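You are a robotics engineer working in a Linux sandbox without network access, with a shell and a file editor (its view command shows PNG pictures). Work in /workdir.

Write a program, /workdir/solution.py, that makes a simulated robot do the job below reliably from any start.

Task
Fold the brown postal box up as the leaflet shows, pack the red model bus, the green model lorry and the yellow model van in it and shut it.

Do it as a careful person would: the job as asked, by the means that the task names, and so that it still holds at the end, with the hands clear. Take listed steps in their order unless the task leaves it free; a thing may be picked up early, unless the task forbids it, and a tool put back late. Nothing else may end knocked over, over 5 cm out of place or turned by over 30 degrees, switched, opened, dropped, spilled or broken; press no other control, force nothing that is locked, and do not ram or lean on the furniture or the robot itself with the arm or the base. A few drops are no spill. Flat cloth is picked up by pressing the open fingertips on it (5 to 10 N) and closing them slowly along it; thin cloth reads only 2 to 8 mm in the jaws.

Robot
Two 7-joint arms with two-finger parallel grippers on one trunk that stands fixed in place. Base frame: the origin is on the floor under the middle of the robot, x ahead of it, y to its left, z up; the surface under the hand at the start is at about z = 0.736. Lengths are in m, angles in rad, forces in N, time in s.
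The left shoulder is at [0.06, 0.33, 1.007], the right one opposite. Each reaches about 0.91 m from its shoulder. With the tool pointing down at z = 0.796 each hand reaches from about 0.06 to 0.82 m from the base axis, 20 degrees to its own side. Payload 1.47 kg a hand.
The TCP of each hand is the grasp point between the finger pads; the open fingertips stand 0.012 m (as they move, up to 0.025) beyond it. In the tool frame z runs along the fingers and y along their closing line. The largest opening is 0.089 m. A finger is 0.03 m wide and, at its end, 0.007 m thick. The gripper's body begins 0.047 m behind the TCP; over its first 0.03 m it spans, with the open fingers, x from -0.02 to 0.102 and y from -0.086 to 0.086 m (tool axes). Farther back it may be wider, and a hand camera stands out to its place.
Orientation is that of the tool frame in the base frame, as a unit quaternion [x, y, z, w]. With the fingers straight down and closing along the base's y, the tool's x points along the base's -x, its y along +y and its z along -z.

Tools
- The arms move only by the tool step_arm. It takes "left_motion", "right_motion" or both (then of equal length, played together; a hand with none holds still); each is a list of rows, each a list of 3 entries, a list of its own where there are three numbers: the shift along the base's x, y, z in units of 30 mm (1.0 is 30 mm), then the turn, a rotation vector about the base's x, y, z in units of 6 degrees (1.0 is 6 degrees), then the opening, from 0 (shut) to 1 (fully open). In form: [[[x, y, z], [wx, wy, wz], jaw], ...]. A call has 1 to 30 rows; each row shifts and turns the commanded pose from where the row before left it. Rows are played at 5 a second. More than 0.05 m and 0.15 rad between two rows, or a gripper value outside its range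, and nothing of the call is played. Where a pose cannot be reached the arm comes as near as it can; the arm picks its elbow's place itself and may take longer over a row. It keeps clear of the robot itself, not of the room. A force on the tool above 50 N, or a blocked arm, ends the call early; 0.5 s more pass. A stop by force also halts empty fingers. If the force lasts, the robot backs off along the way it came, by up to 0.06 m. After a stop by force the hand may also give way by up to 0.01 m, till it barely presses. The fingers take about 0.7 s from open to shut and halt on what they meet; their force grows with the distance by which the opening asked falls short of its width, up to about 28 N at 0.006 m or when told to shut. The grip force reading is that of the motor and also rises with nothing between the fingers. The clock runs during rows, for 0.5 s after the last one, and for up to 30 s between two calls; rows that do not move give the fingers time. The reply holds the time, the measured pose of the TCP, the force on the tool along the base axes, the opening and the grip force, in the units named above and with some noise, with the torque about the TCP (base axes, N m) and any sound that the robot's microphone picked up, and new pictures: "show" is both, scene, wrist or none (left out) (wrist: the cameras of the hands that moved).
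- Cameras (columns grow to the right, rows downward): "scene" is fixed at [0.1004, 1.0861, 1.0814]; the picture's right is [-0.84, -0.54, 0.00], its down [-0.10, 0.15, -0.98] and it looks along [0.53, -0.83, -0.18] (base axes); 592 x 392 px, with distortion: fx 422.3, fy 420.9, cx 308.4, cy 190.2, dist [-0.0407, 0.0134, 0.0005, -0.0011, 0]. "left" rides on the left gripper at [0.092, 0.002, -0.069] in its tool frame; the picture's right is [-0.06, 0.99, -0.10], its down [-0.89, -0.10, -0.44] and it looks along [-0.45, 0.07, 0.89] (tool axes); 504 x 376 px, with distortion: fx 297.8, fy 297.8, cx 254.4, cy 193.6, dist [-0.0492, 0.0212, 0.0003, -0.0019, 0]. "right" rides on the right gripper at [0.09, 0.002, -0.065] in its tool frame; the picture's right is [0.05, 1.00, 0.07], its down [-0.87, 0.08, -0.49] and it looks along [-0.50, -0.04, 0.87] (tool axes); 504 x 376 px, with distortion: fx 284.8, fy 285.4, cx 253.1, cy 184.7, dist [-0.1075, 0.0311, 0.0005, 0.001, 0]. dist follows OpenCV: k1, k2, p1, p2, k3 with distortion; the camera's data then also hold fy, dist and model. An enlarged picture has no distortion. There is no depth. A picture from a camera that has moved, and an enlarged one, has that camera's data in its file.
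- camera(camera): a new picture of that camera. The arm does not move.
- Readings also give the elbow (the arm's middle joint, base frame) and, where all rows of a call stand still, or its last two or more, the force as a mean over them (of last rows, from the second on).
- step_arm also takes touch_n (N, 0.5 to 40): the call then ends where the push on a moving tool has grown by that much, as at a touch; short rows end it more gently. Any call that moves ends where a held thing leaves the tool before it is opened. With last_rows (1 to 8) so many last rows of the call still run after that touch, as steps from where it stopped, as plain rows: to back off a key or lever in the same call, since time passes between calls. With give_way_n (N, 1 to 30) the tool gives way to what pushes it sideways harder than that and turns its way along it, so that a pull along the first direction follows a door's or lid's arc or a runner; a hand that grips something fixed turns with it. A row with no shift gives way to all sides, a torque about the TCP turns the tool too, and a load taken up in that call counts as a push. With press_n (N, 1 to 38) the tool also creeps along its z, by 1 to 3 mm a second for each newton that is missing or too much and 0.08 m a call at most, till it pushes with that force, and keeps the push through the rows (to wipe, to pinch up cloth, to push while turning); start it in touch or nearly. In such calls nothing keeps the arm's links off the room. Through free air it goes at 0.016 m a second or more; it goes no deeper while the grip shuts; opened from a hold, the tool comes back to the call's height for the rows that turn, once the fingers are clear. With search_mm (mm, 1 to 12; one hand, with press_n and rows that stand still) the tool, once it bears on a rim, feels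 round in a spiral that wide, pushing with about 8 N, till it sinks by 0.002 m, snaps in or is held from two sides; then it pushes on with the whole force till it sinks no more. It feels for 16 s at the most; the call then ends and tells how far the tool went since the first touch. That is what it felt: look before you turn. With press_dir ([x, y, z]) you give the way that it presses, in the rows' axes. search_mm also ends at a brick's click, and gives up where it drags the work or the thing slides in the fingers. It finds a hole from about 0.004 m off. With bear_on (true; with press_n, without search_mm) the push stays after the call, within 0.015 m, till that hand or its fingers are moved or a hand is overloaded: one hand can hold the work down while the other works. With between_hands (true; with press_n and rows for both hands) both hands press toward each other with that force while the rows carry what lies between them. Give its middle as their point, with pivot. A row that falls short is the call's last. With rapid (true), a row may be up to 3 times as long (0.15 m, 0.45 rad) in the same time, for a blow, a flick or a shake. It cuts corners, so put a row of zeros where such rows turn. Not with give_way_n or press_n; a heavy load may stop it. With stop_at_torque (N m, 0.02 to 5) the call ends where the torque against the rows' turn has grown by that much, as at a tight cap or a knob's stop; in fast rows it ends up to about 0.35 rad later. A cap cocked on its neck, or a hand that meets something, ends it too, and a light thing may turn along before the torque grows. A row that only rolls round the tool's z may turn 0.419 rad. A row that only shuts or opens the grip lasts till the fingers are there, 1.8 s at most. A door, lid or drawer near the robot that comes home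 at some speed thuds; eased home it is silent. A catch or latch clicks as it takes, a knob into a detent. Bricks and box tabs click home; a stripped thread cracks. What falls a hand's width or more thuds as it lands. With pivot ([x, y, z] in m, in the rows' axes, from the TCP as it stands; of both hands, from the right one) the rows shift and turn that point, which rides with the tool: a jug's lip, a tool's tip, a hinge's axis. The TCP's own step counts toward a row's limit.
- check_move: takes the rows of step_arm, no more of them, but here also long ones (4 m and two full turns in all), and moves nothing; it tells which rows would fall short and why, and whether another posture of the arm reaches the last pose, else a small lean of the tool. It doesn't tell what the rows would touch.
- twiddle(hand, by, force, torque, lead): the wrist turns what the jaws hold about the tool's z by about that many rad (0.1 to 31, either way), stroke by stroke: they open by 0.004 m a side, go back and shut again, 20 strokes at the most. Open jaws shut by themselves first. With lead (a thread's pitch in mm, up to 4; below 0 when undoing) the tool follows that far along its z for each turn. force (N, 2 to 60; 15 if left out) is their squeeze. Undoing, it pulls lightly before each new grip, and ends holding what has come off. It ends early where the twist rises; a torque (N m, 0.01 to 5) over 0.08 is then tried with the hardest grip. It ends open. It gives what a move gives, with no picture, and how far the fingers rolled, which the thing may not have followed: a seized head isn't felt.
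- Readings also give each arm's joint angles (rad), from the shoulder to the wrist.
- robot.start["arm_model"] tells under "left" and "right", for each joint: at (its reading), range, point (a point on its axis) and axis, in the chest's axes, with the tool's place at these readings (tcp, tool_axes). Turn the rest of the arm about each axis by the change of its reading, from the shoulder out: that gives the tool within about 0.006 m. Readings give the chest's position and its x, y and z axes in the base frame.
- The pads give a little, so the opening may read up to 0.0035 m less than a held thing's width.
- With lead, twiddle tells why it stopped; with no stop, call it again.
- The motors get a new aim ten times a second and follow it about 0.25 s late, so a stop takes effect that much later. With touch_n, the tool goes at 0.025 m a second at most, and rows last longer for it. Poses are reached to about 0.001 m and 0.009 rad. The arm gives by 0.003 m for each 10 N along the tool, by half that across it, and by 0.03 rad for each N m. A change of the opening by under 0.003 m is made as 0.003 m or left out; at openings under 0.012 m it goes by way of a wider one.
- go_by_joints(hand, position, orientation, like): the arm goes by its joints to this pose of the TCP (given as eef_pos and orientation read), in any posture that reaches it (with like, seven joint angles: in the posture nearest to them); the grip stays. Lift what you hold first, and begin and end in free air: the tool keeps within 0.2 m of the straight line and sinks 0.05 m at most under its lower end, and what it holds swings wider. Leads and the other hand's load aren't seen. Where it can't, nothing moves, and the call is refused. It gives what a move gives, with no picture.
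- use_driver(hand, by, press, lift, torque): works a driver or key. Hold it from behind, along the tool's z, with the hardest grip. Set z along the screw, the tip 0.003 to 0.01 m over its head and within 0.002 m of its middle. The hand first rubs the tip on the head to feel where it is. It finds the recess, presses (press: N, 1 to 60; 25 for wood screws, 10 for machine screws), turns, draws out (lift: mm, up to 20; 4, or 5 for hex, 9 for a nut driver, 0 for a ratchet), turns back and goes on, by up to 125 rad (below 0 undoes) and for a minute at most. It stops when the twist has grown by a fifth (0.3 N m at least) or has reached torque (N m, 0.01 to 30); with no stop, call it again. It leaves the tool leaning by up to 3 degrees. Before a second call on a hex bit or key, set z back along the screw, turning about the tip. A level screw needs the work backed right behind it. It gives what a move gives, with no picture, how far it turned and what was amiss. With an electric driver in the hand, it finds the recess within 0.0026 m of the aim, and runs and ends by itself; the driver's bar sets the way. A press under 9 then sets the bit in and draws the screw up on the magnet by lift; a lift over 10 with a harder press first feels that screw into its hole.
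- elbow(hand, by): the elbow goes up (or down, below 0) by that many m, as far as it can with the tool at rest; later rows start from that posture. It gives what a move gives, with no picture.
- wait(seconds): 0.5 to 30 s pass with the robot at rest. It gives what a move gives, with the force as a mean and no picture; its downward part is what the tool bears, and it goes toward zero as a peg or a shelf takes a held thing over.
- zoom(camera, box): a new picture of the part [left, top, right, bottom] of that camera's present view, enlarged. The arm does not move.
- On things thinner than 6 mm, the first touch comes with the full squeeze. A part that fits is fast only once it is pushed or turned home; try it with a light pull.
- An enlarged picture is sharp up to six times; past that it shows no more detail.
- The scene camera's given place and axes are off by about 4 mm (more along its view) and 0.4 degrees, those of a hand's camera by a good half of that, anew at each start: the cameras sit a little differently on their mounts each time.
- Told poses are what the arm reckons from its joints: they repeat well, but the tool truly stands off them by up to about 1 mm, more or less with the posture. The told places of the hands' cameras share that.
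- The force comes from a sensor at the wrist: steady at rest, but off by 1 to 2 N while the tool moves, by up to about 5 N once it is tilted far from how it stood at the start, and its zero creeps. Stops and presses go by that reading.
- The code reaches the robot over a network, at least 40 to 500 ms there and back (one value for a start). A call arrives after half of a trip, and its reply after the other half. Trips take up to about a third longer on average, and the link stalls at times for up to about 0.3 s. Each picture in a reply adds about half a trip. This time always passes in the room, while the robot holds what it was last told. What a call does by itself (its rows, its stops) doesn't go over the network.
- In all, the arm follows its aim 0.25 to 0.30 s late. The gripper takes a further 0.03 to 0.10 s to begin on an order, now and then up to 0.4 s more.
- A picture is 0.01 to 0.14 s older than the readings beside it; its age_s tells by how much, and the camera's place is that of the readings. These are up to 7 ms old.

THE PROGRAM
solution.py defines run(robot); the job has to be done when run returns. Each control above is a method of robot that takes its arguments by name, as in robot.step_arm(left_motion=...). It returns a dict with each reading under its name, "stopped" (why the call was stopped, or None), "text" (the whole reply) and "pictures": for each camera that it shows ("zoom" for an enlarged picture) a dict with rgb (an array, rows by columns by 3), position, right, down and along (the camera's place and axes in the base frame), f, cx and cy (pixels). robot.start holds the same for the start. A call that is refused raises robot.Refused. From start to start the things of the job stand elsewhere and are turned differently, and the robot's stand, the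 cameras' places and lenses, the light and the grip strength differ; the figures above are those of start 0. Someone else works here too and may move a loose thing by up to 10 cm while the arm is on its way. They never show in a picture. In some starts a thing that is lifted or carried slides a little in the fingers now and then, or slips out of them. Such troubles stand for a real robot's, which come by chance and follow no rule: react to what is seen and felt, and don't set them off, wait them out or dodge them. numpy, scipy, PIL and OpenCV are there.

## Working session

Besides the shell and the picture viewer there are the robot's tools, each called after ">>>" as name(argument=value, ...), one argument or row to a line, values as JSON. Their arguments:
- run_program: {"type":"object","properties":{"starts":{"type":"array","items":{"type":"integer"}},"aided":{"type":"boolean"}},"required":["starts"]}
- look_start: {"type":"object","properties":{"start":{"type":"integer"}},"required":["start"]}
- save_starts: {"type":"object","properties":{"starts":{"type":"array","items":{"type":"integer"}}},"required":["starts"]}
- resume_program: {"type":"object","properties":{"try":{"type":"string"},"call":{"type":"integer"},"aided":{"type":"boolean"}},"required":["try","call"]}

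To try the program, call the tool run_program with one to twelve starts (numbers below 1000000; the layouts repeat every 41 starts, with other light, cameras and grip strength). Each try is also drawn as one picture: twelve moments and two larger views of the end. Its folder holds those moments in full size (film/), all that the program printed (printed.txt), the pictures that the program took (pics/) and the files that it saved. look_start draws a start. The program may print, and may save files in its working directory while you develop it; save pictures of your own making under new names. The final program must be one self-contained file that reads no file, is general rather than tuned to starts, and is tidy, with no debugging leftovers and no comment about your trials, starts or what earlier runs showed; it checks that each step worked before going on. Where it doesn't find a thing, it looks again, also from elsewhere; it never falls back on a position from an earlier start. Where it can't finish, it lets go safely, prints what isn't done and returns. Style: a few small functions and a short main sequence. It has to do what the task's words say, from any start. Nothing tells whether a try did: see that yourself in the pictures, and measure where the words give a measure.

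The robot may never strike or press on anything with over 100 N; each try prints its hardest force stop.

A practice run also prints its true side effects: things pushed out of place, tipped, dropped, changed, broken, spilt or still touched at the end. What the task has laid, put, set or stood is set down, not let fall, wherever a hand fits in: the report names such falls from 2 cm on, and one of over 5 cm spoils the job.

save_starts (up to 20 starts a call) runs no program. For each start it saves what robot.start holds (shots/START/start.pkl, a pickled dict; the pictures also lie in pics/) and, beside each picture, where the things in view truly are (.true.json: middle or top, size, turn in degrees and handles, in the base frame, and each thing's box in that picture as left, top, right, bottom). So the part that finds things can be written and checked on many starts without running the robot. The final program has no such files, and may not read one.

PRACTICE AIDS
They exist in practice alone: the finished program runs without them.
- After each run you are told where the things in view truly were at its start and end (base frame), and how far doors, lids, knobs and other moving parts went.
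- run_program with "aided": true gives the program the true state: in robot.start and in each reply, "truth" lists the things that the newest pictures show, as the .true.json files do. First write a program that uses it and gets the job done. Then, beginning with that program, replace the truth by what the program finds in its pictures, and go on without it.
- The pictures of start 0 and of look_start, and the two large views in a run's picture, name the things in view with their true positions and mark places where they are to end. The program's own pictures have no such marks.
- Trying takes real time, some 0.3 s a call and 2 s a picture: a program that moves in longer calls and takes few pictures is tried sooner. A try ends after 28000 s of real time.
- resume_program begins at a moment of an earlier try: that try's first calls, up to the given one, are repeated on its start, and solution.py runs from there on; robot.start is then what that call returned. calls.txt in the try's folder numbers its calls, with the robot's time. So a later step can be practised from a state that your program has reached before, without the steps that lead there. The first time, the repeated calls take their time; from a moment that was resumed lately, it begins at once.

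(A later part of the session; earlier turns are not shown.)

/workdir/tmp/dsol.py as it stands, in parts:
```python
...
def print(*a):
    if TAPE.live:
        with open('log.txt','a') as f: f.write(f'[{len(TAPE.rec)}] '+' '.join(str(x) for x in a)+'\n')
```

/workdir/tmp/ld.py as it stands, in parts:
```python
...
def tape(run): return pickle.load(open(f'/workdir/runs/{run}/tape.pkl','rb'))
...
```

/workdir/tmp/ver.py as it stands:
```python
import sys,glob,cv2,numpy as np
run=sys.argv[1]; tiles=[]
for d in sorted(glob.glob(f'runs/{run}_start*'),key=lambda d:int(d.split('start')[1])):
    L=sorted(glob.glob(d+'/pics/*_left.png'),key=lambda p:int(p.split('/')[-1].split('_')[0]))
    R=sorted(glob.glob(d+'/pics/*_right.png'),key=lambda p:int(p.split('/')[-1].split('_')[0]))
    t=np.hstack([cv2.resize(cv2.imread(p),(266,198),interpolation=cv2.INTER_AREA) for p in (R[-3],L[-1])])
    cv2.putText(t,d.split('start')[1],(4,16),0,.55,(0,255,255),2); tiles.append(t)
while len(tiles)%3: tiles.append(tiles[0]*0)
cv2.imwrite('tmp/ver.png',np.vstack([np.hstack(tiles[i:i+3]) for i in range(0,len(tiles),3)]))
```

View /workdir/tmp/ver.png

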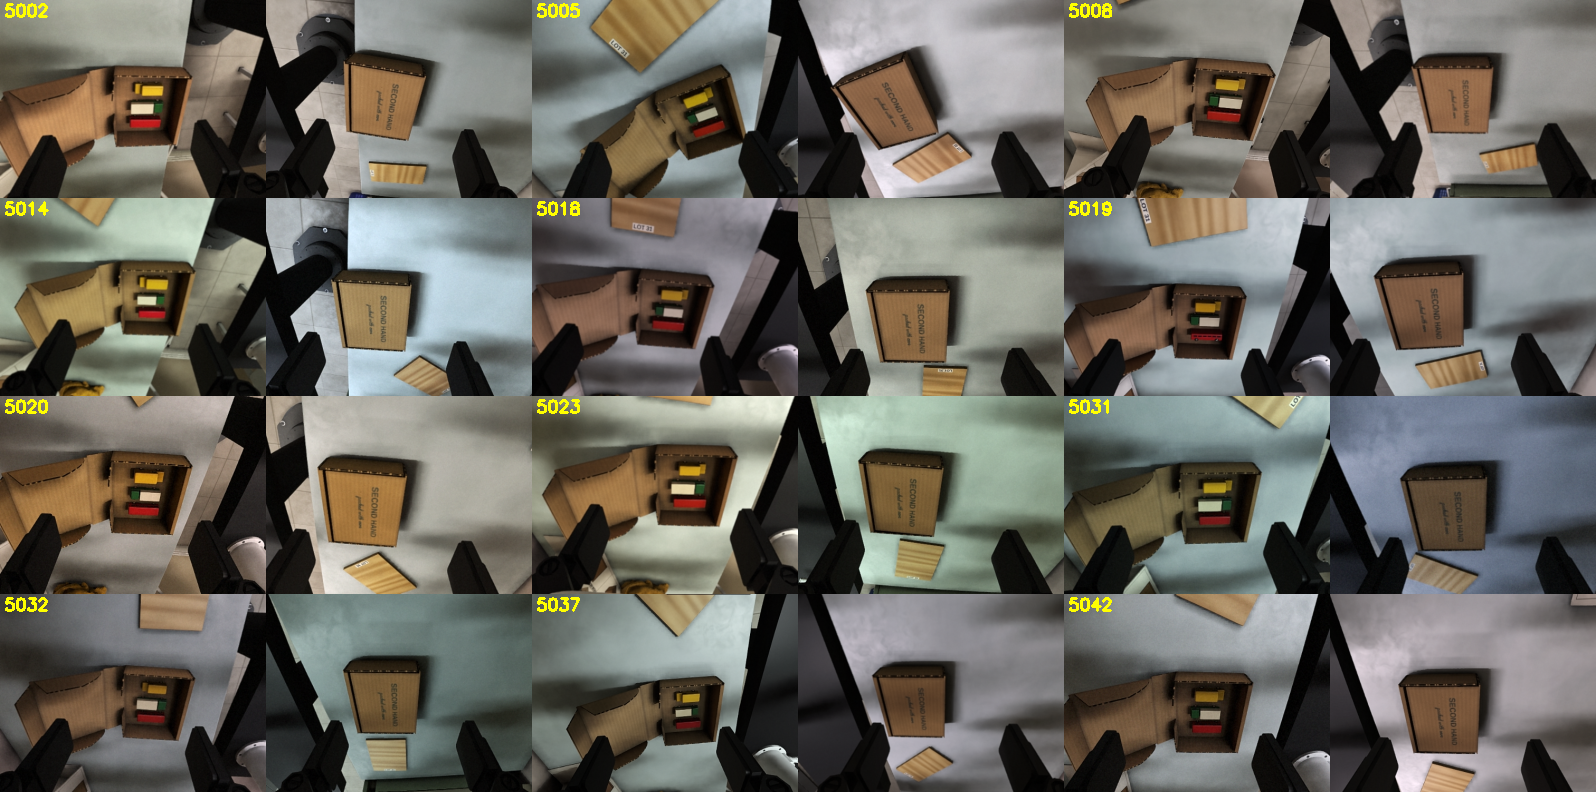

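View /workdir/tmp/a.png

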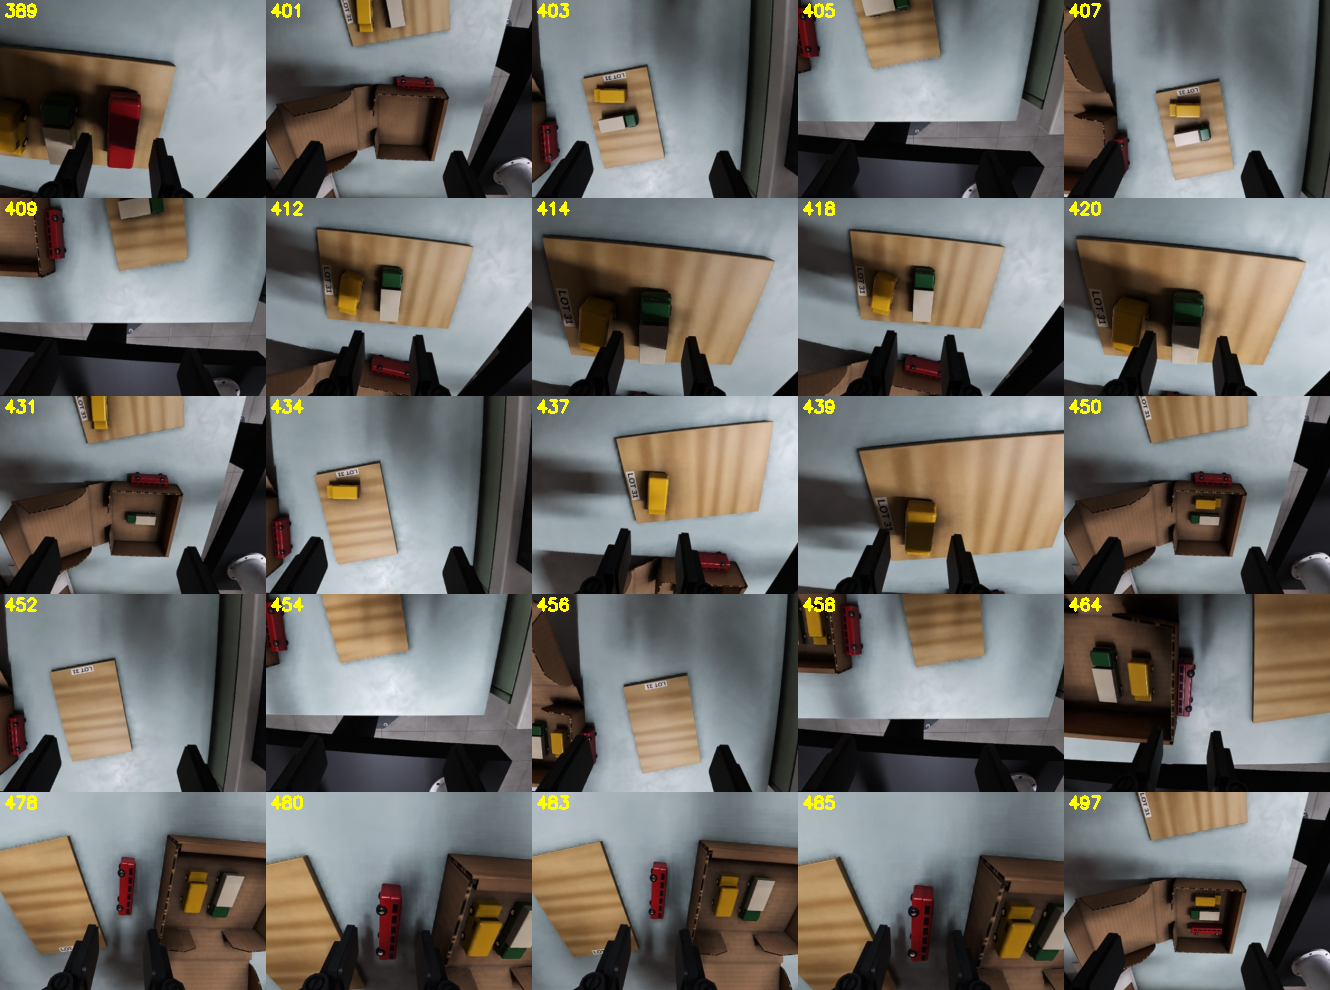

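>>> run_program(
  starts=[5003,5004,5013,5021,5024,5026,5033,5034,5035,5041],
)

```text
start 5003: the program ran to its end; ended at 959 s after 388 calls; force stops 0; side effects: none; picture: runs/068_start5003/film.png
truly, at the start (base frame, m): brown postal box middle [0.415, 0.256, 0.749], turned -71.0 degrees; red model bus middle [0.52, 0.014, 0.766], turned 96.0 degrees; brown postal box inside top [0.416, 0.256, 0.75], turned -71.0 degrees; green model lorry middle [0.457, -0.014, 0.766], turned 43.0 degrees; yellow model van middle [0.395, 0.018, 0.767], turned -97.0 degrees; model board middle [0.45, 0.0, 0.751], turned -92.0 degrees; brown postal box front wall middle [0.323, 0.224, 0.749], turned to -0.0 degrees (shut 90.0, open 0.0); brown postal box wall top middle [0.296, 0.214, 0.749], turned to -0.0 degrees (shut 90.0, open 0.0); brown postal box left side middle [0.378, 0.362, 0.749], turned to -0.0 degrees (shut 90.0, open 0.0); brown postal box right side middle [0.452, 0.15, 0.749], turned to -0.0 degrees (shut 90.0, open 0.0); brown postal box back wall middle [0.506, 0.288, 0.749], turned to -0.0 degrees (shut 90.0, open 0.0); brown postal box left front ear middle [0.286, 0.329, 0.749], turned to -0.0 degrees (shut 90.0, open 0.0); brown postal box inner wall middle [0.269, 0.205, 0.749], turned to -0.0 degrees (shut 90.0, open 0.0); brown postal box right front ear middle [0.359, 0.118, 0.749], turned to -0.0 degrees (shut 90.0, open 0.0); brown postal box left back ear middle [0.469, 0.393, 0.749], turned to 0.0 degrees (shut 90.0, open 0.0); brown postal box right back ear middle [0.543, 0.182, 0.749], turned to 0.0 degrees (shut 90.0, open 0.0)
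truly, at the end (base frame, m): brown postal box lid middle [0.454, 0.211, 0.797], turned to 92.7 degrees (shut 90.0, open 0.0); brown postal box left lid wing middle [0.464, 0.29, 0.778], turned to 97.0 degrees (shut 90.0, open 0.0); brown postal box left side middle [0.462, 0.298, 0.774], turned to 89.5 degrees (shut 90.0, open 0.0); brown postal box wall top middle [0.381, 0.223, 0.8], turned to 85.7 degrees (shut 90.0, open 0.0); brown postal box back wall middle [0.52, 0.201, 0.774], turned to 89.5 degrees (shut 90.0, open 0.0); brown postal box right lid wing middle [0.439, 0.133, 0.778], turned to 96.3 degrees (shut 90.0, open 0.0); brown postal box right side middle [0.435, 0.126, 0.774], turned to 89.5 degrees (shut 90.0, open 0.0); brown postal box right back ear middle [0.507, 0.144, 0.774], turned to 89.6 degrees (shut 90.0, open 0.0); brown postal box inner wall middle [0.385, 0.222, 0.775], turned to 93.5 degrees (shut 90.0, open 0.0); brown postal box lid flap middle [0.388, 0.221, 0.773], turned to 87.4 degrees (shut 90.0, open 0.0); model board middle [0.45, 0.001, 0.751], turned -92.0 degrees; brown postal box front wall middle [0.378, 0.223, 0.774], turned to 89.5 degrees (shut 90.0, open 0.0)
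truly, parts that move: brown postal box front wall turns from 90 (shut) to 0 (open) degrees: -0 at the start, -0 to 90.5 on the way, 89.5 at the end; brown postal box wall top turns from 90 (shut) to 0 (open) degrees: -0 at the start, -1.7 to 87 on the way, 85.7 at the end; brown postal box left side turns from 90 (shut) to 0 (open) degrees: -0 at the start, -0 to 148.6 on the way, 89.5 at the end; brown postal box right side turns from 90 (shut) to 0 (open) degrees: -0 at the start, -0 to 149.1 on the way, 89.5 at the end; brown postal box back wall turns from 90 (shut) to 0 (open) degrees: -0 at the start, -0 to 90.5 on the way, 89.5 at the end; brown postal box left front ear turns from 90 (shut) to 0 (open) degrees: -0 at the start, -35.1 to 157.6 on the way, 89.6 at the end; brown postal box inner wall turns from 90 (shut) to 0 (open) degrees: -0 at the start, -0 to 145.3 on the way, 93.5 at the end; brown postal box right front ear turns from 90 (shut) to 0 (open) degrees: -0 at the start, -37.7 to 161 on the way, 89.6 at the end

start 5004: the program ran to its end; ended at 894 s after 398 calls; force stops 0; side effects: none; picture: runs/068_start5004/film.png
truly, at the start (base frame, m): brown postal box middle [0.458, 0.094, 0.742], turned -129.0 degrees; red model bus middle [0.392, -0.259, 0.761], turned 13.0 degrees; brown postal box inside top [0.459, 0.093, 0.743], turned -129.0 degrees; green model lorry middle [0.407, -0.21, 0.76], turned 0.0 degrees; yellow model van middle [0.413, -0.161, 0.761], turned -155.0 degrees; brown postal box front wall middle [0.382, 0.156, 0.742], turned to -0.0 degrees (shut 90.0, open 0.0); brown postal box back wall middle [0.534, 0.033, 0.742], turned to -0.0 degrees (shut 90.0, open 0.0); brown postal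 box right side middle [0.388, 0.007, 0.742], turned to -0.0 degrees (shut 90.0, open 0.0); brown postal box left side middle [0.528, 0.182, 0.742], turned to -0.0 degrees (shut 90.0, open 0.0); brown postal box wall top middle [0.36, 0.174, 0.742], turned to -0.0 degrees (shut 90.0, open 0.0); model board middle [0.409, -0.198, 0.745], turned -177.0 degrees; brown postal box right front ear middle [0.312, 0.069, 0.742], turned to -0.0 degrees (shut 90.0, open 0.0); brown postal box left front ear middle [0.453, 0.243, 0.742], turned to -0.0 degrees (shut 90.0, open 0.0); brown postal box inner wall middle [0.338, 0.192, 0.742], turned to -0.0 degrees (shut 90.0, open 0.0); brown postal box right back ear middle [0.463, -0.053, 0.742], turned to 0.0 degrees (shut 90.0, open 0.0); brown postal box left back ear middle [0.604, 0.121, 0.742], turned to 0.0 degrees (shut 90.0, open 0.0)
truly, at the end (base frame, m): brown postal box right back ear middle [0.4, 0.025, 0.767], turned to 89.4 degrees (shut 90.0, open 0.0); brown postal box left back ear middle [0.401, 0.141, 0.767], turned to 89.4 degrees (shut 90.0, open 0.0); brown postal box left lid wing middle [0.337, 0.163, 0.773], turned to 97.7 degrees (shut 90.0, open 0.0); brown postal box right lid wing middle [0.335, 0.004, 0.773], turned to 98.3 degrees (shut 90.0, open 0.0); brown postal box left side middle [0.333, 0.17, 0.767], turned to 89.5 degrees (shut 90.0, open 0.0); brown postal box right side middle [0.331, -0.003, 0.767], turned to 89.5 degrees (shut 90.0, open 0.0); brown postal box lid middle [0.339, 0.083, 0.792], turned to 93.2 degrees (shut 90.0, open 0.0); brown postal box back wall middle [0.405, 0.083, 0.767], turned to 87.6 degrees (shut 90.0, open 0.0); brown postal box wall top middle [0.263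, 0.084, 0.793], turned to 85.3 degrees (shut 90.0, open 0.0); brown postal box lid flap middle [0.272, 0.084, 0.77], turned to 86.5 degrees (shut 90.0, open 0.0); model board middle [0.409, -0.198, 0.745], turned -177.0 degrees; brown postal box inner wall middle [0.267, 0.084, 0.768], turned to 93.8 degrees (shut 90.0, open 0.0); brown postal box front wall middle [0.26, 0.084, 0.767], turned to 89.5 degrees (shut 90.0, open 0.0); small yellow t-shirt middle [0.491, 0.505, 0.77], its own corners (two of the hem, then the upper outer ends) [[0.437, 0.487, 0.742], [0.448, 0.55, 0.742], [0.47, 0.6, 0.741], [0.536, 0.488, 0.741]], the middle of its top edge [0.478, 0.556, 0.773], 21% lying open; postal box leaflet middle [0.7, 0.428, 0.873], turned -86.0 degrees
truly, parts that move: brown postal box front wall turns from 90 (shut) to 0 (open) degrees: -0 at the start, -0 to 90.6 on the way, 89.5 at the end; brown postal box back wall turns from 90 (shut) to 0 (open) degrees: -0 at the start, -0.8 to 90.5 on the way, 87.6 at the end; brown postal box right side turns from 90 (shut) to 0 (open) degrees: -0 at the start, -0 to 153.2 on the way, 89.5 at the end; brown postal box left side turns from 90 (shut) to 0 (open) degrees: -0 at the start, -0 to 148.1 on the way, 89.5 at the end; brown postal box wall top turns from 90 (shut) to 0 (open) degrees: -0 at the start, -1.7 to 86.7 on the way, 85.3 at the end; brown postal box right front ear turns from 90 (shut) to 0 (open) degrees: -0 at the start, -53.1 to 158 on the way, 89.6 at the end; brown postal box left front ear turns from 90 (shut) to 0 (open) degrees: -0 at the start, -33.3 to 158.1 on the way, 89.6 at the end; brown postal box inner wall turns from 90 (shut) to 0 (open) degrees: -0 at the start, -0 to 145.6 on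 the way, 93.8 at the end

start 5013: the program ran to its end; ended at 1028 s after 427 calls; force stops 0; side effects: none; picture: runs/068_start5013/film.png
truly, at the start (base frame, m): brown postal box middle [0.576, 0.028, 0.745], turned 46.0 degrees; red model bus middle [0.455, -0.193, 0.763], turned -149.0 degrees; brown postal box inside top [0.575, 0.029, 0.747], turned 46.0 degrees; green model lorry middle [0.478, -0.249, 0.763], turned 77.0 degrees; yellow model van middle [0.518, -0.272, 0.764], turned 74.0 degrees; brown postal box lid middle [0.44, 0.159, 0.745], turned to 0.0 degrees (shut 90.0, open 0.0); brown postal box back wall middle [0.506, 0.095, 0.745], turned to -0.0 degrees (shut 90.0, open 0.0); brown postal box left lid wing middle [0.367, 0.088, 0.745], turned to 0.0 degrees (shut 90.0, open 0.0); brown postal box lid flap middle [0.377, 0.22, 0.745], turned to 0.0 degrees (shut 90.0, open 0.0); brown postal box right lid wing middle [0.508, 0.234, 0.745], turned to 0.0 degrees (shut 90.0, open 0.0); brown postal box left back ear middle [0.429, 0.014, 0.745], turned to 0.0 degrees (shut 90.0, open 0.0); brown postal box right back ear middle [0.584, 0.176, 0.745], turned to 0.0 degrees (shut 90.0, open 0.0); brown postal box left side middle [0.498, -0.053, 0.745], turned to -0.0 degrees (shut 90.0, open 0.0); brown postal box right side middle [0.654, 0.109, 0.745], turned to -0.0 degrees (shut 90.0, open 0.0); model board middle [0.486, -0.247, 0.748], turned 24.0 degrees; brown postal box front wall middle [0.646, -0.04, 0.745], turned to -0.0 degrees (shut 90.0, open 0.0)
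truly, at the end (base frame, m): brown postal box right lid wing middle [0.374, 0.025, 0.775], turned to 100.5 degrees (shut 90.0, open 0.0); brown postal box right side middle [0.371, 0.017, 0.771], turned to 89.5 degrees (shut 90.0, open 0.0); brown postal box left lid wing middle [0.368, 0.183, 0.775], turned to 97.4 degrees (shut 90.0, open 0.0); brown postal box left side middle [0.365, 0.19, 0.771], turned to 89.5 degrees (shut 90.0, open 0.0); brown postal box lid middle [0.374, 0.103, 0.794], turned to 92.9 degrees (shut 90.0, open 0.0); brown postal box back wall middle [0.44, 0.106, 0.771], turned to 89.1 degrees (shut 90.0, open 0.0); brown postal box wall top middle [0.299, 0.101, 0.797], turned to 86.4 degrees (shut 90.0, open 0.0); brown postal box lid flap middle [0.307, 0.101, 0.771], turned to 87.1 degrees (shut 90.0, open 0.0); brown postal box inner wall middle [0.303, 0.101, 0.772], turned to 92.8 degrees (shut 90.0, open 0.0); brown postal box front wall middle [0.296, 0.101, 0.771], turned to 89.4 degrees (shut 90.0, open 0.0); model board middle [0.486, -0.248, 0.748], turned 24.0 degrees; small yellow t-shirt middle [0.621, 0.544, 0.774], its own corners (two of the hem, then the upper outer ends) [[0.566, 0.53, 0.745], [0.581, 0.592, 0.745], [0.607, 0.64, 0.745], [0.665, 0.524, 0.745]], the middle of its top edge [0.611, 0.595, 0.777], 21% lying open
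truly, parts that move: brown postal box lid turns from 90 (shut) to 0 (open) degrees: 0 at the start, -0.5 to 92.9 on the way, 92.9 at the end; brown postal box back wall turns from 90 (shut) to 0 (open) degrees: -0 at the start, -0.1 to 90.5 on the way, 89.1 at the end; brown postal box left lid wing turns from 90 (shut) to 0 (open) degrees: 0 at the start, 0 to 166 on the way, 97.4 at the end; brown postal box lid flap turns from 90 (shut) to 0 (open) degrees: 0 at the start, 0 to 139.4 on the way, 87.1 at the end; brown postal box right lid wing turns from 90 (shut) to 0 (open) degrees: 0 at the start, 0 to 171 on the way, 100.5 at the end; brown postal box left back ear turns from 90 (shut) to 0 (open) degrees: 0 at the start, -33.6 to 159.6 on the way, 89.5 at the end; brown postal box right back ear turns from 90 (shut) to 0 (open) degrees: 0 at the start, -52.6 to 158.8 on the way, 89.5 at the end; brown postal box left side turns from 90 (shut) to 0 (open) degrees: -0 at the start, -0 to 148.2 on the way, 89.5 at the end

start 5021: the program ran to its end; ended at 938 s after 414 calls; force stops 0; side effects: none; picture: runs/068_start5021/film.png
truly, at the start (base frame, m): brown postal box middle [0.401, 0.238, 0.742], turned 6.0 degrees; red model bus middle [0.47, -0.027, 0.761], turned -117.0 degrees; brown postal box inside top [0.401, 0.24, 0.743], turned 6.0 degrees; green model lorry middle [0.355, -0.016, 0.76], turned -119.0 degrees; yellow model van middle [0.395, -0.044, 0.761], turned -137.0 degrees; model board middle [0.4, -0.031, 0.745], turned -98.0 degrees; brown postal box inner wall middle [0.418, 0.085, 0.742], turned to -0.0 degrees (shut 90.0, open 0.0); brown postal box back wall middle [0.39, 0.335, 0.742], turned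 to -0.0 degrees (shut 90.0, open 0.0); brown postal box left side middle [0.289, 0.226, 0.742], turned to -0.0 degrees (shut 90.0, open 0.0); brown postal box left back ear middle [0.279, 0.322, 0.742], turned to 0.0 degrees (shut 90.0, open 0.0); brown postal box wall top middle [0.415, 0.113, 0.742], turned to -0.0 degrees (shut 90.0, open 0.0); brown postal box front wall middle [0.412, 0.142, 0.742], turned to -0.0 degrees (shut 90.0, open 0.0); brown postal box lid middle [0.379, 0.427, 0.742], turned to 0.0 degrees (shut 90.0, open 0.0); brown postal box right side middle [0.512, 0.251, 0.742], turned to -0.0 degrees (shut 90.0, open 0.0); brown postal box right back ear middle [0.501, 0.347, 0.742], turned to 0.0 degrees (shut 90.0, open 0.0); brown postal box left lid wing middle [0.279, 0.418, 0.742], turned to 0.0 degrees (shut 90.0, open 0.0)
truly, at the end (base frame, m): brown postal box lid middle [0.428, 0.179, 0.791], turned to 92.2 degrees (shut 90.0, open 0.0); brown postal box left lid wing middle [0.426, 0.258, 0.772], turned to 98.2 degrees (shut 90.0, open 0.0); brown postal box left side middle [0.423, 0.266, 0.768], turned to 89.5 degrees (shut 90.0, open 0.0); brown postal box right lid wing middle [0.425, 0.099, 0.772], turned to 97.0 degrees (shut 90.0, open 0.0); brown postal box right side middle [0.422, 0.092, 0.768], turned to 89.4 degrees (shut 90.0, open 0.0); brown postal box back wall middle [0.494, 0.179, 0.768], turned to 89.6 degrees (shut 90.0, open 0.0); brown postal box wall top middle [0.354, 0.179, 0.793], turned to 85.8 degrees (shut 90.0, open 0.0); model board middle [0.4, -0.031, 0.745], turned -98.0 degrees; brown postal box lid flap middle [0.362, 0.179, 0.768], turned to 88.0 degrees (shut 90.0, open 0.0); brown postal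 box inner wall middle [0.358, 0.179, 0.768], turned to 93.4 degrees (shut 90.0, open 0.0); brown postal box front wall middle [0.351, 0.179, 0.768], turned to 89.4 degrees (shut 90.0, open 0.0); postal box leaflet middle [0.784, 0.463, 0.873], turned -90.0 degrees
truly, parts that move: brown postal box inner wall turns from 90 (shut) to 0 (open) degrees: -0 at the start, -0 to 144 on the way, 93.4 at the end; brown postal box back wall turns from 90 (shut) to 0 (open) degrees: -0 at the start, -0 to 90.5 on the way, 89.6 at the end; brown postal box left side turns from 90 (shut) to 0 (open) degrees: -0 at the start, -0 to 148 on the way, 89.5 at the end; brown postal box left back ear turns from 90 (shut) to 0 (open) degrees: 0 at the start, -32.7 to 159.7 on the way, 89.6 at the end; brown postal box wall top turns from 90 (shut) to 0 (open) degrees: -0 at the start, -1.9 to 87.3 on the way, 85.8 at the end; brown postal box front wall turns from 90 (shut) to 0 (open) degrees: -0 at the start, -0 to 90.6 on the way, 89.4 at the end; brown postal box lid turns from 90 (shut) to 0 (open) degrees: 0 at the start, -0.6 to 92.2 on the way, 92.2 at the end; brown postal box right side turns from 90 (shut) to 0 (open) degrees: -0 at the start, -0 to 152.2 on the way, 89.4 at the end

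start 5024: the program ran to its end; ended at 1011 s after 450 calls; force stops 0; side effects: none; picture: runs/068_start5024/film.png
truly, at the start (base frame, m): brown postal box middle [0.403, 0.198, 0.75], turned 9.0 degrees; red model bus middle [0.39, -0.12, 0.769], turned 138.0 degrees; brown postal box inside top [0.403, 0.199, 0.752], turned 9.0 degrees; green model lorry middle [0.453, -0.111, 0.769], turned -79.0 degrees; yellow model van middle [0.365, -0.166, 0.77], turned 111.0 degrees; model board middle [0.404, -0.14, 0.754], turned -44.0 degrees; brown postal box inner wall middle [0.428, 0.045, 0.75], turned to -0.0 degrees (shut 90.0, open 0.0); brown postal box back wall middle [0.387, 0.294, 0.75], turned to -0.0 degrees (shut 90.0, open 0.0); brown postal box wall top middle [0.424, 0.073, 0.75], turned to -0.0 degrees (shut 90.0, open 0.0); brown postal box right side middle [0.514, 0.216, 0.75], turned to -0.0 degrees (shut 90.0, open 0.0); brown postal box front wall middle [0.419, 0.102, 0.75], turned to -0.0 degrees (shut 90.0, open 0.0); brown postal box left side middle [0.292, 0.179, 0.75], turned to -0.0 degrees (shut 90.0, open 0.0); brown postal box right back ear middle [0.498, 0.312, 0.75], turned to 0.0 degrees (shut 90.0, open 0.0); brown postal box left back ear middle [0.277, 0.275, 0.75], turned to 0.0 degrees (shut 90.0, open 0.0); brown postal box right front ear middle [0.529, 0.12, 0.75], turned to -0.0 degrees (shut 90.0, open 0.0); brown postal box left front ear middle [0.308, 0.083, 0.75], turned to -0.0 degrees (shut 90.0, open 0.0)
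truly, at the end (base frame, m): brown postal box right lid wing middle [0.393, 0.041, 0.779], turned to 97.3 degrees (shut 90.0, open 0.0); brown postal box left lid wing middle [0.392, 0.2, 0.779], turned to 97.1 degrees (shut 90.0, open 0.0); brown postal box right side middle [0.39, 0.034, 0.776], turned to 89.5 degrees (shut 90.0, open 0.0); brown postal box left side middle [0.389, 0.207, 0.776], turned to 89.5 degrees (shut 90.0, open 0.0); brown postal box lid middle [0.395, 0.12, 0.798], turned to 92.8 degrees (shut 90.0, open 0.0); brown postal box back wall middle [0.461, 0.121, 0.776], turned to 89.8 degrees (shut 90.0, open 0.0); brown postal box wall top middle [0.321, 0.12, 0.802], turned to 86.7 degrees (shut 90.0, open 0.0); brown postal box inner wall middle [0.325, 0.12, 0.777], turned to 92.5 degrees (shut 90.0, open 0.0); brown postal box lid flap middle [0.329, 0.12, 0.774], turned to 87.3 degrees (shut 90.0, open 0.0); brown postal box front wall middle [0.318, 0.12, 0.776], turned to 89.4 degrees (shut 90.0, open 0.0); model board middle [0.405, -0.14, 0.754], turned -44.0 degrees; small yellow t-shirt middle [0.489, 0.631, 0.779], its own corners (two of the hem, then the upper outer ends) [[0.435, 0.614, 0.75], [0.446, 0.676, 0.75], [0.469, 0.726, 0.75], [0.533, 0.614, 0.75]], the middle of its top edge [0.476, 0.682, 0.782], 21% lying open
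truly, parts that move: brown postal box inner wall turns from 90 (shut) to 0 (open) degrees: -0 at the start, -0 to 143.9 on the way, 92.5 at the end; brown postal box back wall turns from 90 (shut) to 0 (open) degrees: -0 at the start, -0.6 to 90.5 on the way, 89.8 at the end; brown postal box wall top turns from 90 (shut) to 0 (open) degrees: -0 at the start, -0.7 to 88 on the way, 86.7 at the end; brown postal box right side turns from 90 (shut) to 0 (open) degrees: -0 at the start, -0 to 153.4 on the way, 89.5 at the end; brown postal box front wall turns from 90 (shut) to 0 (open) degrees: -0 at the start, -0 to 90.6 on the way, 89.4 at the end; brown postal box left side turns from 90 (shut) to 0 (open) degrees: -0 at the start, -0 to 146.8 on the way, 89.5 at the end; brown postal box right back ear turns from 90 (shut) to 0 (open) degrees: 0 at the start, -54 to 159.1 on the way, 89.6 at the end; brown postal box left back ear turns from 90 (shut) to 0 (open) degrees: 0 at the start, -27.9 to 159.1 on the way, 89.6 at the end
A step was broken off: the lorry has slipped out.

start 5026: the program ran to its end; ended at 911 s after 386 calls; force stops 0; side effects: none; picture: runs/068_start5026/film.png
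truly, at the start (base frame, m): brown postal box middle [0.572, 0.155, 0.735], turned -87.0 degrees; red model bus middle [0.422, -0.133, 0.753], turned -94.0 degrees; brown postal box inside top [0.574, 0.155, 0.737], turned -87.0 degrees; green model lorry middle [0.473, -0.162, 0.753], turned 81.0 degrees; yellow model van middle [0.54, -0.132, 0.754], turned -126.0 degrees; brown postal box wall top middle [0.446, 0.148, 0.735], turned to -0.0 degrees (shut 90.0, open 0.0); brown postal box inner wall middle [0.418, 0.146, 0.735], turned to -0.0 degrees (shut 90.0, open 0.0); brown postal box front wall middle [0.475, 0.149, 0.735], turned to -0.0 degrees (shut 90.0, open 0.0); brown postal box left front ear middle [0.468, 0.261, 0.735], turned to -0.0 degrees (shut 90.0, open 0.0); light tent light switch middle [0.424, -0.446, 0.838], turned to -10.0 degrees (shut -10.0, open 10.0); brown postal box right front ear middle [0.481, 0.037, 0.735], turned to -0.0 degrees (shut 90.0, open 0.0); model board middle [0.489, -0.154, 0.738], turned 90.0 degrees; brown postal box left side middle [0.566, 0.267, 0.735], turned to -0.0 degrees (shut 90.0, open 0.0); brown postal box right side middle [0.578, 0.043, 0.735], turned to -0.0 degrees (shut 90.0, open 0.0); brown postal box back wall middle [0.669, 0.16, 0.735], turned to -0.0 degrees (shut 90.0, open 0.0); brown postal box left back ear middle [0.662, 0.272, 0.735], turned to 0.0 degrees (shut 90.0, open 0.0)
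truly, at the end (base frame, m): brown postal box right lid wing middle [0.397, 0.043, 0.766], turned to 97.4 degrees (shut 90.0, open 0.0); brown postal box left lid wing middle [0.398, 0.202, 0.766], turned to 98.0 degrees (shut 90.0, open 0.0); brown postal box right side middle [0.393, 0.036, 0.761], turned to 89.4 degrees (shut 90.0, open 0.0); brown postal box left side middle [0.394, 0.209, 0.761], turned to 89.8 degrees (shut 90.0, open 0.0); brown postal box lid middle [0.4, 0.123, 0.785], turned to 93.0 degrees (shut 90.0, open 0.0); brown postal box back wall middle [0.466, 0.122, 0.761], turned to 87.6 degrees (shut 90.0, open 0.0); brown postal box wall top middle [0.325, 0.123, 0.786], turned to 86.3 degrees (shut 90.0, open 0.0); brown postal box lid flap middle [0.333, 0.123, 0.764], turned to 86.7 degrees (shut 90.0, open 0.0); brown postal box inner wall middle [0.329, 0.123, 0.761], turned to 92.8 degrees (shut 90.0, open 0.0); brown postal box front wall middle [0.322, 0.123, 0.761], turned to 89.4 degrees (shut 90.0, open 0.0); model board middle [0.489, -0.154, 0.738], turned 90.0 degrees
truly, parts that move: brown postal box wall top turns from 90 (shut) to 0 (open) degrees: -0 at the start, -1.9 to 87.6 on the way, 86.3 at the end; brown postal box inner wall turns from 90 (shut) to 0 (open) degrees: -0 at the start, -0 to 137.1 on the way, 92.8 at the end; brown postal box front wall turns from 90 (shut) to 0 (open) degrees: -0 at the start, -0 to 90.6 on the way, 89.4 at the end; brown postal box left front ear turns from 90 (shut) to 0 (open) degrees: -0 at the start, -44 to 157.4 on the way, 89.6 at the end; light tent light switch turns from -10 (shut) to 10 (open) degrees: -10 at the start, -10 to -10 on the way, -10 at the end; brown postal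 box right front ear turns from 90 (shut) to 0 (open) degrees: -0 at the start, -38.5 to 158.4 on the way, 89.6 at the end; brown postal box left side turns from 90 (shut) to 0 (open) degrees: -0 at the start, -0 to 150.7 on the way, 89.8 at the end; brown postal box right side turns from 90 (shut) to 0 (open) degrees: -0 at the start, -0 to 149.3 on the way, 89.4 at the end

start 5033: the program ran to its end; ended at 1117 s after 433 calls; force stops 0; side effects: none; picture: runs/068_start5033/film.png
truly, at the start (base frame, m): brown postal box middle [0.387, 0.222, 0.75], turned -4.0 degrees; red model bus middle [0.453, -0.161, 0.768], turned -2.0 degrees; brown postal box inside top [0.387, 0.223, 0.752], turned -4.0 degrees; green model lorry middle [0.413, -0.102, 0.768], turned -111.0 degrees; yellow model van middle [0.376, -0.067, 0.768], turned 91.0 degrees; brown postal box right back ear middle [0.505, 0.311, 0.75], turned to 0.0 degrees (shut 90.0, open 0.0); model board middle [0.405, -0.114, 0.753], turned -134.0 degrees; brown postal box right side middle [0.499, 0.215, 0.75], turned to -0.0 degrees (shut 90.0, open 0.0); brown postal box right lid wing middle [0.5, 0.407, 0.75], turned to 0.0 degrees (shut 90.0, open 0.0); brown postal box back wall middle [0.393, 0.319, 0.75], turned to -0.0 degrees (shut 90.0, open 0.0); brown postal box lid middle [0.399, 0.411, 0.75], turned to 0.0 degrees (shut 90.0, open 0.0); brown postal box right front ear middle [0.493, 0.117, 0.75], turned to -0.0 degrees (shut 90.0, open 0.0); brown postal box lid flap middle [0.404, 0.498, 0.75], turned to 0.0 degrees (shut 90.0, open 0.0); brown postal box front wall middle [0.381, 0.125, 0.75], turned to -0.0 degrees (shut 90.0, open 0.0); postal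 box leaflet middle [0.739, 0.572, 0.881], turned -90.0 degrees; brown postal box left back ear middle [0.281, 0.325, 0.75], turned to 0.0 degrees (shut 90.0, open 0.0)
truly, at the end (base frame, m): brown postal box left lid wing middle [0.428, 0.232, 0.78], turned to 97.2 degrees (shut 90.0, open 0.0); brown postal box right lid wing middle [0.429, 0.073, 0.78], turned to 97.1 degrees (shut 90.0, open 0.0); brown postal box left side middle [0.425, 0.239, 0.776], turned to 89.9 degrees (shut 90.0, open 0.0); brown postal box right side middle [0.425, 0.066, 0.776], turned to 89.5 degrees (shut 90.0, open 0.0); brown postal box lid middle [0.431, 0.153, 0.799], turned to 92.5 degrees (shut 90.0, open 0.0); brown postal box back wall middle [0.497, 0.153, 0.776], turned to 89.4 degrees (shut 90.0, open 0.0); brown postal box wall top middle [0.357, 0.152, 0.801], turned to 86.9 degrees (shut 90.0, open 0.0); brown postal box lid flap middle [0.364, 0.152, 0.776], turned to 87.6 degrees (shut 90.0, open 0.0); brown postal box inner wall middle [0.36, 0.152, 0.776], turned to 92.3 degrees (shut 90.0, open 0.0); brown postal box front wall middle [0.353, 0.152, 0.776], turned to 89.4 degrees (shut 90.0, open 0.0); model board middle [0.405, -0.113, 0.753], turned -134.0 degrees; postal box leaflet middle [0.751, 0.574, 0.881], turned -87.0 degrees
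truly, parts that move: brown postal box right back ear turns from 90 (shut) to 0 (open) degrees: 0 at the start, -45.9 to 158.9 on the way, 89.6 at the end; brown postal box right side turns from 90 (shut) to 0 (open) degrees: -0 at the start, -0 to 151.2 on the way, 89.5 at the end; brown postal box right lid wing turns from 90 (shut) to 0 (open) degrees: 0 at the start, 0 to 165 on the way, 97.1 at the end; brown postal box back wall turns from 90 (shut) to 0 (open) degrees: -0 at the start, -0.1 to 90.5 on the way, 89.4 at the end; brown postal box lid turns from 90 (shut) to 0 (open) degrees: 0 at the start, -0.5 to 92.5 on the way, 92.5 at the end; brown postal box right front ear turns from 90 (shut) to 0 (open) degrees: -0 at the start, -45.9 to 157.6 on the way, 89.6 at the end; brown postal box lid flap turns from 90 (shut) to 0 (open) degrees: 0 at the start, 0 to 138.7 on the way, 87.6 at the end; brown postal box front wall turns from 90 (shut) to 0 (open) degrees: -0 at the start, -0 to 90.6 on the way, 89.4 at the end

start 5034: the program ran to its end; ended at 1006 s after 413 calls; force stops 0; side effects: none; picture: runs/068_start5034/film.png
truly, at the start (base frame, m): brown postal box middle [0.431, 0.184, 0.751], turned 0.0 degrees; red model bus middle [0.384, -0.111, 0.768], turned 38.0 degrees; brown postal box inside top [0.431, 0.186, 0.753], turned 0.0 degrees; green model lorry middle [0.434, -0.126, 0.769], turned 34.0 degrees; yellow model van middle [0.455, -0.189, 0.77], turned -54.0 degrees; model board middle [0.431, -0.14, 0.754], turned 43.0 degrees; brown postal box back wall middle [0.431, 0.282, 0.751], turned to -0.0 degrees (shut 90.0, open 0.0); brown postal box left side middle [0.319, 0.184, 0.751], turned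 to -0.0 degrees (shut 90.0, open 0.0); brown postal box left back ear middle [0.319, 0.281, 0.751], turned to 0.0 degrees (shut 90.0, open 0.0); brown postal box front wall middle [0.431, 0.087, 0.751], turned to -0.0 degrees (shut 90.0, open 0.0); brown postal box right side middle [0.543, 0.185, 0.751], turned to -0.0 degrees (shut 90.0, open 0.0); brown postal box right back ear middle [0.543, 0.281, 0.751], turned to 0.0 degrees (shut 90.0, open 0.0); brown postal box lid middle [0.431, 0.374, 0.751], turned to 0.0 degrees (shut 90.0, open 0.0); brown postal box left front ear middle [0.319, 0.087, 0.751], turned to -0.0 degrees (shut 90.0, open 0.0); brown postal box inner wall middle [0.431, 0.03, 0.751], turned to -0.0 degrees (shut 90.0, open 0.0); brown postal box wall top middle [0.431, 0.058, 0.751], turned to -0.0 degrees (shut 90.0, open 0.0)
truly, at the end (base frame, m): brown postal box right lid wing middle [0.416, 0.052, 0.783], turned to 99.7 degrees (shut 90.0, open 0.0); brown postal box left lid wing middle [0.415, 0.21, 0.783], turned to 97.4 degrees (shut 90.0, open 0.0); brown postal box right side middle [0.411, 0.044, 0.777], turned to 89.4 degrees (shut 90.0, open 0.0); brown postal box left side middle [0.411, 0.217, 0.777], turned to 89.4 degrees (shut 90.0, open 0.0); brown postal box lid middle [0.418, 0.13, 0.802], turned to 92.8 degrees (shut 90.0, open 0.0); brown postal box back wall middle [0.484, 0.13, 0.777], turned to 87.6 degrees (shut 90.0, open 0.0); brown postal box wall top middle [0.343, 0.13, 0.803], turned to 86.6 degrees (shut 90.0, open 0.0); brown postal box lid flap middle [0.351, 0.13, 0.78], turned to 86.9 degrees (shut 90.0, open 0.0); brown postal box inner wall middle [0.347, 0.13, 0.778], turned to 92.6 degrees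 (shut 90.0, open 0.0); brown postal box front wall middle [0.339, 0.13, 0.777], turned to 89.4 degrees (shut 90.0, open 0.0); model board middle [0.431, -0.14, 0.754], turned 43.0 degrees; postal box leaflet middle [0.797, 0.479, 0.883], turned -94.0 degrees; small yellow t-shirt middle [0.572, 0.615, 0.78], its own corners (two of the hem, then the upper outer ends) [[0.518, 0.6, 0.751], [0.532, 0.662, 0.751], [0.557, 0.711, 0.751], [0.616, 0.595, 0.751]], the middle of its top edge [0.562, 0.666, 0.783], 21% lying open
truly, parts that move: brown postal box back wall turns from 90 (shut) to 0 (open) degrees: -0 at the start, -0.7 to 90.5 on the way, 87.6 at the end; brown postal box left side turns from 90 (shut) to 0 (open) degrees: -0 at the start, -0 to 147.2 on the way, 89.4 at the end; brown postal box left back ear turns from 90 (shut) to 0 (open) degrees: 0 at the start, -29.4 to 158.9 on the way, 89.4 at the end; brown postal box front wall turns from 90 (shut) to 0 (open) degrees: -0 at the start, -0 to 90.6 on the way, 89.4 at the end; brown postal box right side turns from 90 (shut) to 0 (open) degrees: -0 at the start, -0 to 151.1 on the way, 89.4 at the end; brown postal box right back ear turns from 90 (shut) to 0 (open) degrees: 0 at the start, -45.6 to 159.2 on the way, 89.4 at the end; brown postal box lid turns from 90 (shut) to 0 (open) degrees: 0 at the start, -0.5 to 92.8 on the way, 92.8 at the end; brown postal box left front ear turns from 90 (shut) to 0 (open) degrees: -0 at the start, -29.4 to 158.9 on the way, 89.6 at the end

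start 5035: the program ran to its end; ended at 1032 s after 445 calls; force stops 0; side effects: none; picture: runs/068_start5035/film.png
truly, at the start (base frame, m): brown postal box middle [0.466, 0.03, 0.745], turned -64.0 degrees; red model bus middle [0.445, -0.317, 0.763], turned -79.0 degrees; brown postal box inside top [0.468, 0.031, 0.746], turned -64.0 degrees; green model lorry middle [0.495, -0.357, 0.764], turned -110.0 degrees; yellow model van middle [0.38, -0.276, 0.763], turned 96.0 degrees; light tent light switch middle [0.463, -0.549, 0.847], turned to -10.0 degrees (shut -10.0, open 10.0); brown postal box front wall middle [0.379, -0.013, 0.745], turned to -0.0 degrees (shut 90.0, open 0.0); brown postal box wall top middle [0.353, -0.025, 0.745], turned to -0.0 degrees (shut 90.0, open 0.0); brown postal box left front ear middle [0.33, 0.088, 0.745], turned to -0.0 degrees (shut 90.0, open 0.0); model board middle [0.44, -0.314, 0.747], turned -123.0 degrees; brown postal box inner wall middle [0.327, -0.038, 0.745], turned to -0.0 degrees (shut 90.0, open 0.0); brown postal box left side middle [0.417, 0.131, 0.745], turned to -0.0 degrees (shut 90.0, open 0.0); brown postal box right front ear middle [0.428, -0.113, 0.745], turned to -0.0 degrees (shut 90.0, open 0.0); brown postal box right side middle [0.515, -0.071, 0.745], turned to -0.0 degrees (shut 90.0, open 0.0); brown postal box back wall middle [0.554, 0.073, 0.745], turned to -0.0 degrees (shut 90.0, open 0.0); brown postal box left back ear middle [0.504, 0.173, 0.745], turned to 0.0 degrees (shut 90.0, open 0.0)
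truly, at the end (base frame, m): brown postal box left lid wing middle [0.375, 0.188, 0.774], turned to 97.2 degrees (shut 90.0, open 0.0); brown postal box right lid wing middle [0.376, 0.029, 0.774], turned to 98.1 degrees (shut 90.0, open 0.0); brown postal box left side middle [0.372, 0.195, 0.77], turned to 89.6 degrees (shut 90.0, open 0.0); brown postal box right side middle [0.373, 0.022, 0.77], turned to 89.5 degrees (shut 90.0, open 0.0); brown postal box lid middle [0.378, 0.109, 0.793], turned to 92.8 degrees (shut 90.0, open 0.0); brown postal box back wall middle [0.444, 0.109, 0.77], turned to 89.8 degrees (shut 90.0, open 0.0); brown postal box wall top middle [0.304, 0.108, 0.796], turned to 87.0 degrees (shut 90.0, open 0.0); brown postal box inner wall middle [0.308, 0.108, 0.771], turned to 92.1 degrees (shut 90.0, open 0.0); brown postal box lid flap middle [0.312, 0.108, 0.769], turned to 87.3 degrees (shut 90.0, open 0.0); brown postal box front wall middle [0.301, 0.108, 0.77], turned to 89.4 degrees (shut 90.0, open 0.0); model board middle [0.441, -0.314, 0.747], turned -123.0 degrees; small yellow t-shirt middle [0.639, 0.493, 0.773], its own corners (two of the hem, then the upper outer ends) [[0.584, 0.481, 0.745], [0.602, 0.543, 0.745], [0.63, 0.589, 0.744], [0.682, 0.471, 0.744]], the middle of its top edge [0.632, 0.545, 0.776], 21% lying open
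truly, parts that move: light tent light switch turns from -10 (shut) to 10 (open) degrees: -10 at the start, -10 to -10 on the way, -10 at the end; brown postal box front wall turns from 90 (shut) to 0 (open) degrees: -0 at the start, -0 to 90.6 on the way, 89.4 at the end; brown postal box wall top turns from 90 (shut) to 0 (open) degrees: -0 at the start, -0 to 88.3 on the way, 87 at the end; brown postal box left front ear turns from 90 (shut) to 0 (open) degrees: -0 at the start, -44.1 to 158.7 on the way, 89.6 at the end; brown postal box inner wall turns from 90 (shut) to 0 (open) degrees: -0 at the start, -0.4 to 144.2 on the way, 92.1 at the end; brown postal box left side turns from 90 (shut) to 0 (open) degrees: -0 at the start, -0 to 150.7 on the way, 89.6 at the end; brown postal box right front ear turns from 90 (shut) to 0 (open) degrees: -0 at the start, -36.5 to 158.7 on the way, 89.6 at the end; brown postal box right side turns from 90 (shut) to 0 (open) degrees: -0 at the start, -0 to 148.9 on the way, 89.5 at the end
A step was broken off: something is in the way beside the bus.

start 5041: the program ran to its end; ended at 1199 s after 495 calls; force stops 0; side effects: none; picture: runs/068_start5041/film.png
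truly, at the start (base frame, m): brown postal box middle [0.502, -0.038, 0.746], turned -141.0 degrees; red model bus middle [0.472, -0.306, 0.765], turned 110.0 degrees; brown postal box inside top [0.503, -0.039, 0.748], turned -141.0 degrees; green model lorry middle [0.349, -0.264, 0.764], turned 36.0 degrees; yellow model van middle [0.418, -0.257, 0.765], turned 69.0 degrees; brown postal box front wall middle [0.442, 0.038, 0.746], turned to -0.0 degrees (shut 90.0, open 0.0); brown postal box wall top middle [0.424, 0.061, 0.746], turned to -0.0 degrees (shut 90.0, open 0.0); brown postal box right side middle [0.415, -0.108, 0.746], turned to -0.0 degrees (shut 90.0, open 0.0); brown postal box right front ear middle [0.354, -0.031, 0.746], turned to -0.0 degrees (shut 90.0, open 0.0); brown postal box inner wall middle [0.406, 0.083, 0.746], turned to -0.0 degrees (shut 90.0, open 0.0); brown postal box back wall middle [0.563, -0.114, 0.746], turned to -0.0 degrees (shut 90.0, open 0.0); brown postal box left side middle [0.59, 0.032, 0.746], turned to -0.0 degrees (shut 90.0, open 0.0); brown postal box left front ear middle [0.529, 0.108, 0.746], turned to -0.0 degrees (shut 90.0, open 0.0); brown postal box right back ear middle [0.475, -0.183, 0.746], turned to 0.0 degrees (shut 90.0, open 0.0); light tent light switch middle [0.409, -0.598, 0.85], turned to -10.0 degrees (shut -10.0, open 10.0); brown postal box left back ear middle [0.65, -0.044, 0.746], turned to 0.0 degrees (shut 90.0, open 0.0)
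truly, at the end (base frame, m): brown postal box left lid wing middle [0.408, 0.209, 0.776], turned to 98.9 degrees (shut 90.0, open 0.0); brown postal box right lid wing middle [0.407, 0.051, 0.776], turned to 96.9 degrees (shut 90.0, open 0.0); brown postal box left side middle [0.405, 0.217, 0.772], turned to 89.6 degrees (shut 90.0, open 0.0); brown postal box right side middle [0.404, 0.044, 0.772], turned to 89.4 degrees (shut 90.0, open 0.0); brown postal box lid middle [0.41, 0.13, 0.795], turned to 92.1 degrees (shut 90.0, open 0.0); brown postal box back wall middle [0.476, 0.13, 0.772], turned to 90.0 degrees (shut 90.0, open 0.0); brown postal box wall top middle [0.336, 0.131, 0.797], turned to 88.7 degrees (shut 90.0, open 0.0); brown postal box lid flap middle [0.343, 0.131, 0.771], turned to 88.1 degrees (shut 90.0, open 0.0); brown postal box inner wall middle [0.34, 0.131, 0.772], turned to 90.5 degrees (shut 90.0, open 0.0); brown postal box front wall middle [0.333, 0.131, 0.772], turned to 89.4 degrees (shut 90.0, open 0.0); small yellow t-shirt middle [0.626, 0.457, 0.775], its own corners (two of the hem, then the upper outer ends) [[0.571, 0.445, 0.746], [0.588, 0.506, 0.746], [0.615, 0.553, 0.746], [0.669, 0.435, 0.746]], the middle of its top edge [0.618, 0.509, 0.779], 22% lying open; model board middle [0.412, -0.284, 0.749], turned 64.0 degrees; postal box leaflet middle [0.826, 0.3, 0.877], turned -91.0 degrees
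truly, parts that move: brown postal box front wall turns from 90 (shut) to 0 (open) degrees: -0 at the start, -0 to 90.6 on the way, 89.4 at the end; brown postal box wall top turns from 90 (shut) to 0 (open) degrees: -0 at the start, -0.1 to 88.9 on the way, 88.7 at the end; brown postal box right side turns from 90 (shut) to 0 (open) degrees: -0 at the start, -0 to 150.3 on the way, 89.4 at the end; brown postal box right front ear turns from 90 (shut) to 0 (open) degrees: -0 at the start, -42.4 to 159.4 on the way, 89.6 at the end; brown postal box inner wall turns from 90 (shut) to 0 (open) degrees: -0 at the start, -0.1 to 142.6 on the way, 90.5 at the end; brown postal box back wall turns from 90 (shut) to 0 (open) degrees: -0 at the start, -0 to 90.5 on the way, 90 at the end; brown postal box left side turns from 90 (shut) to 0 (open) degrees: -0 at the start, -0 to 150 on the way, 89.6 at the end; brown postal box left front ear turns from 90 (shut) to 0 (open) degrees: -0 at the start, -40.9 to 159 on the way, 89.6 at the end
A step was broken off: the bus is not in the grip.
```

```bash
cd /workdir; python3 tmp/ver.py 068; cmp solution.py runs/068_start5003/solution.py && echo same; python3 - <<'E'
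import glob,json,pickle
end={5019:(711,596),5031:(700,610),5037:(715,499),5042:(701,551),5004:(700,428),5021:(784,463),5033:(751,574),5034:(797,479),5041:(826,300)}
for s,e in end.items():
    first=None
    for d in sorted(glob.glob('runs/*_start*/tape.pkl')):
        if int(d.split('start')[1].split('/')[0])%41!=s%41: continue
        try: st,rec=pickle.load(open(d,'rb'))
        except Exception: continue
        T=[t for r in [st]+[c[2] for c in rec[:16]] for t in r.get('truth',[]) if 'leaflet' in t['name']]
        if T: first=[round(v*1000) for v in T[0]['centre'][:2]]; break
    print(s,'leaflet end',e,'layout start',first)
E
```

```text
same
5019 leaflet end (711, 596) layout start None
5031 leaflet end (700, 610) layout start None
5037 leaflet end (715, 499) layout start None
5042 leaflet end (701, 551) layout start None
5004 leaflet end (700, 428) layout start [700, 428]
5021 leaflet end (784, 463) layout start [776, 462]
5033 leaflet end (751, 574) layout start None
5034 leaflet end (797, 479) layout start None
5041 leaflet end (826, 300) layout start [826, 300]
```

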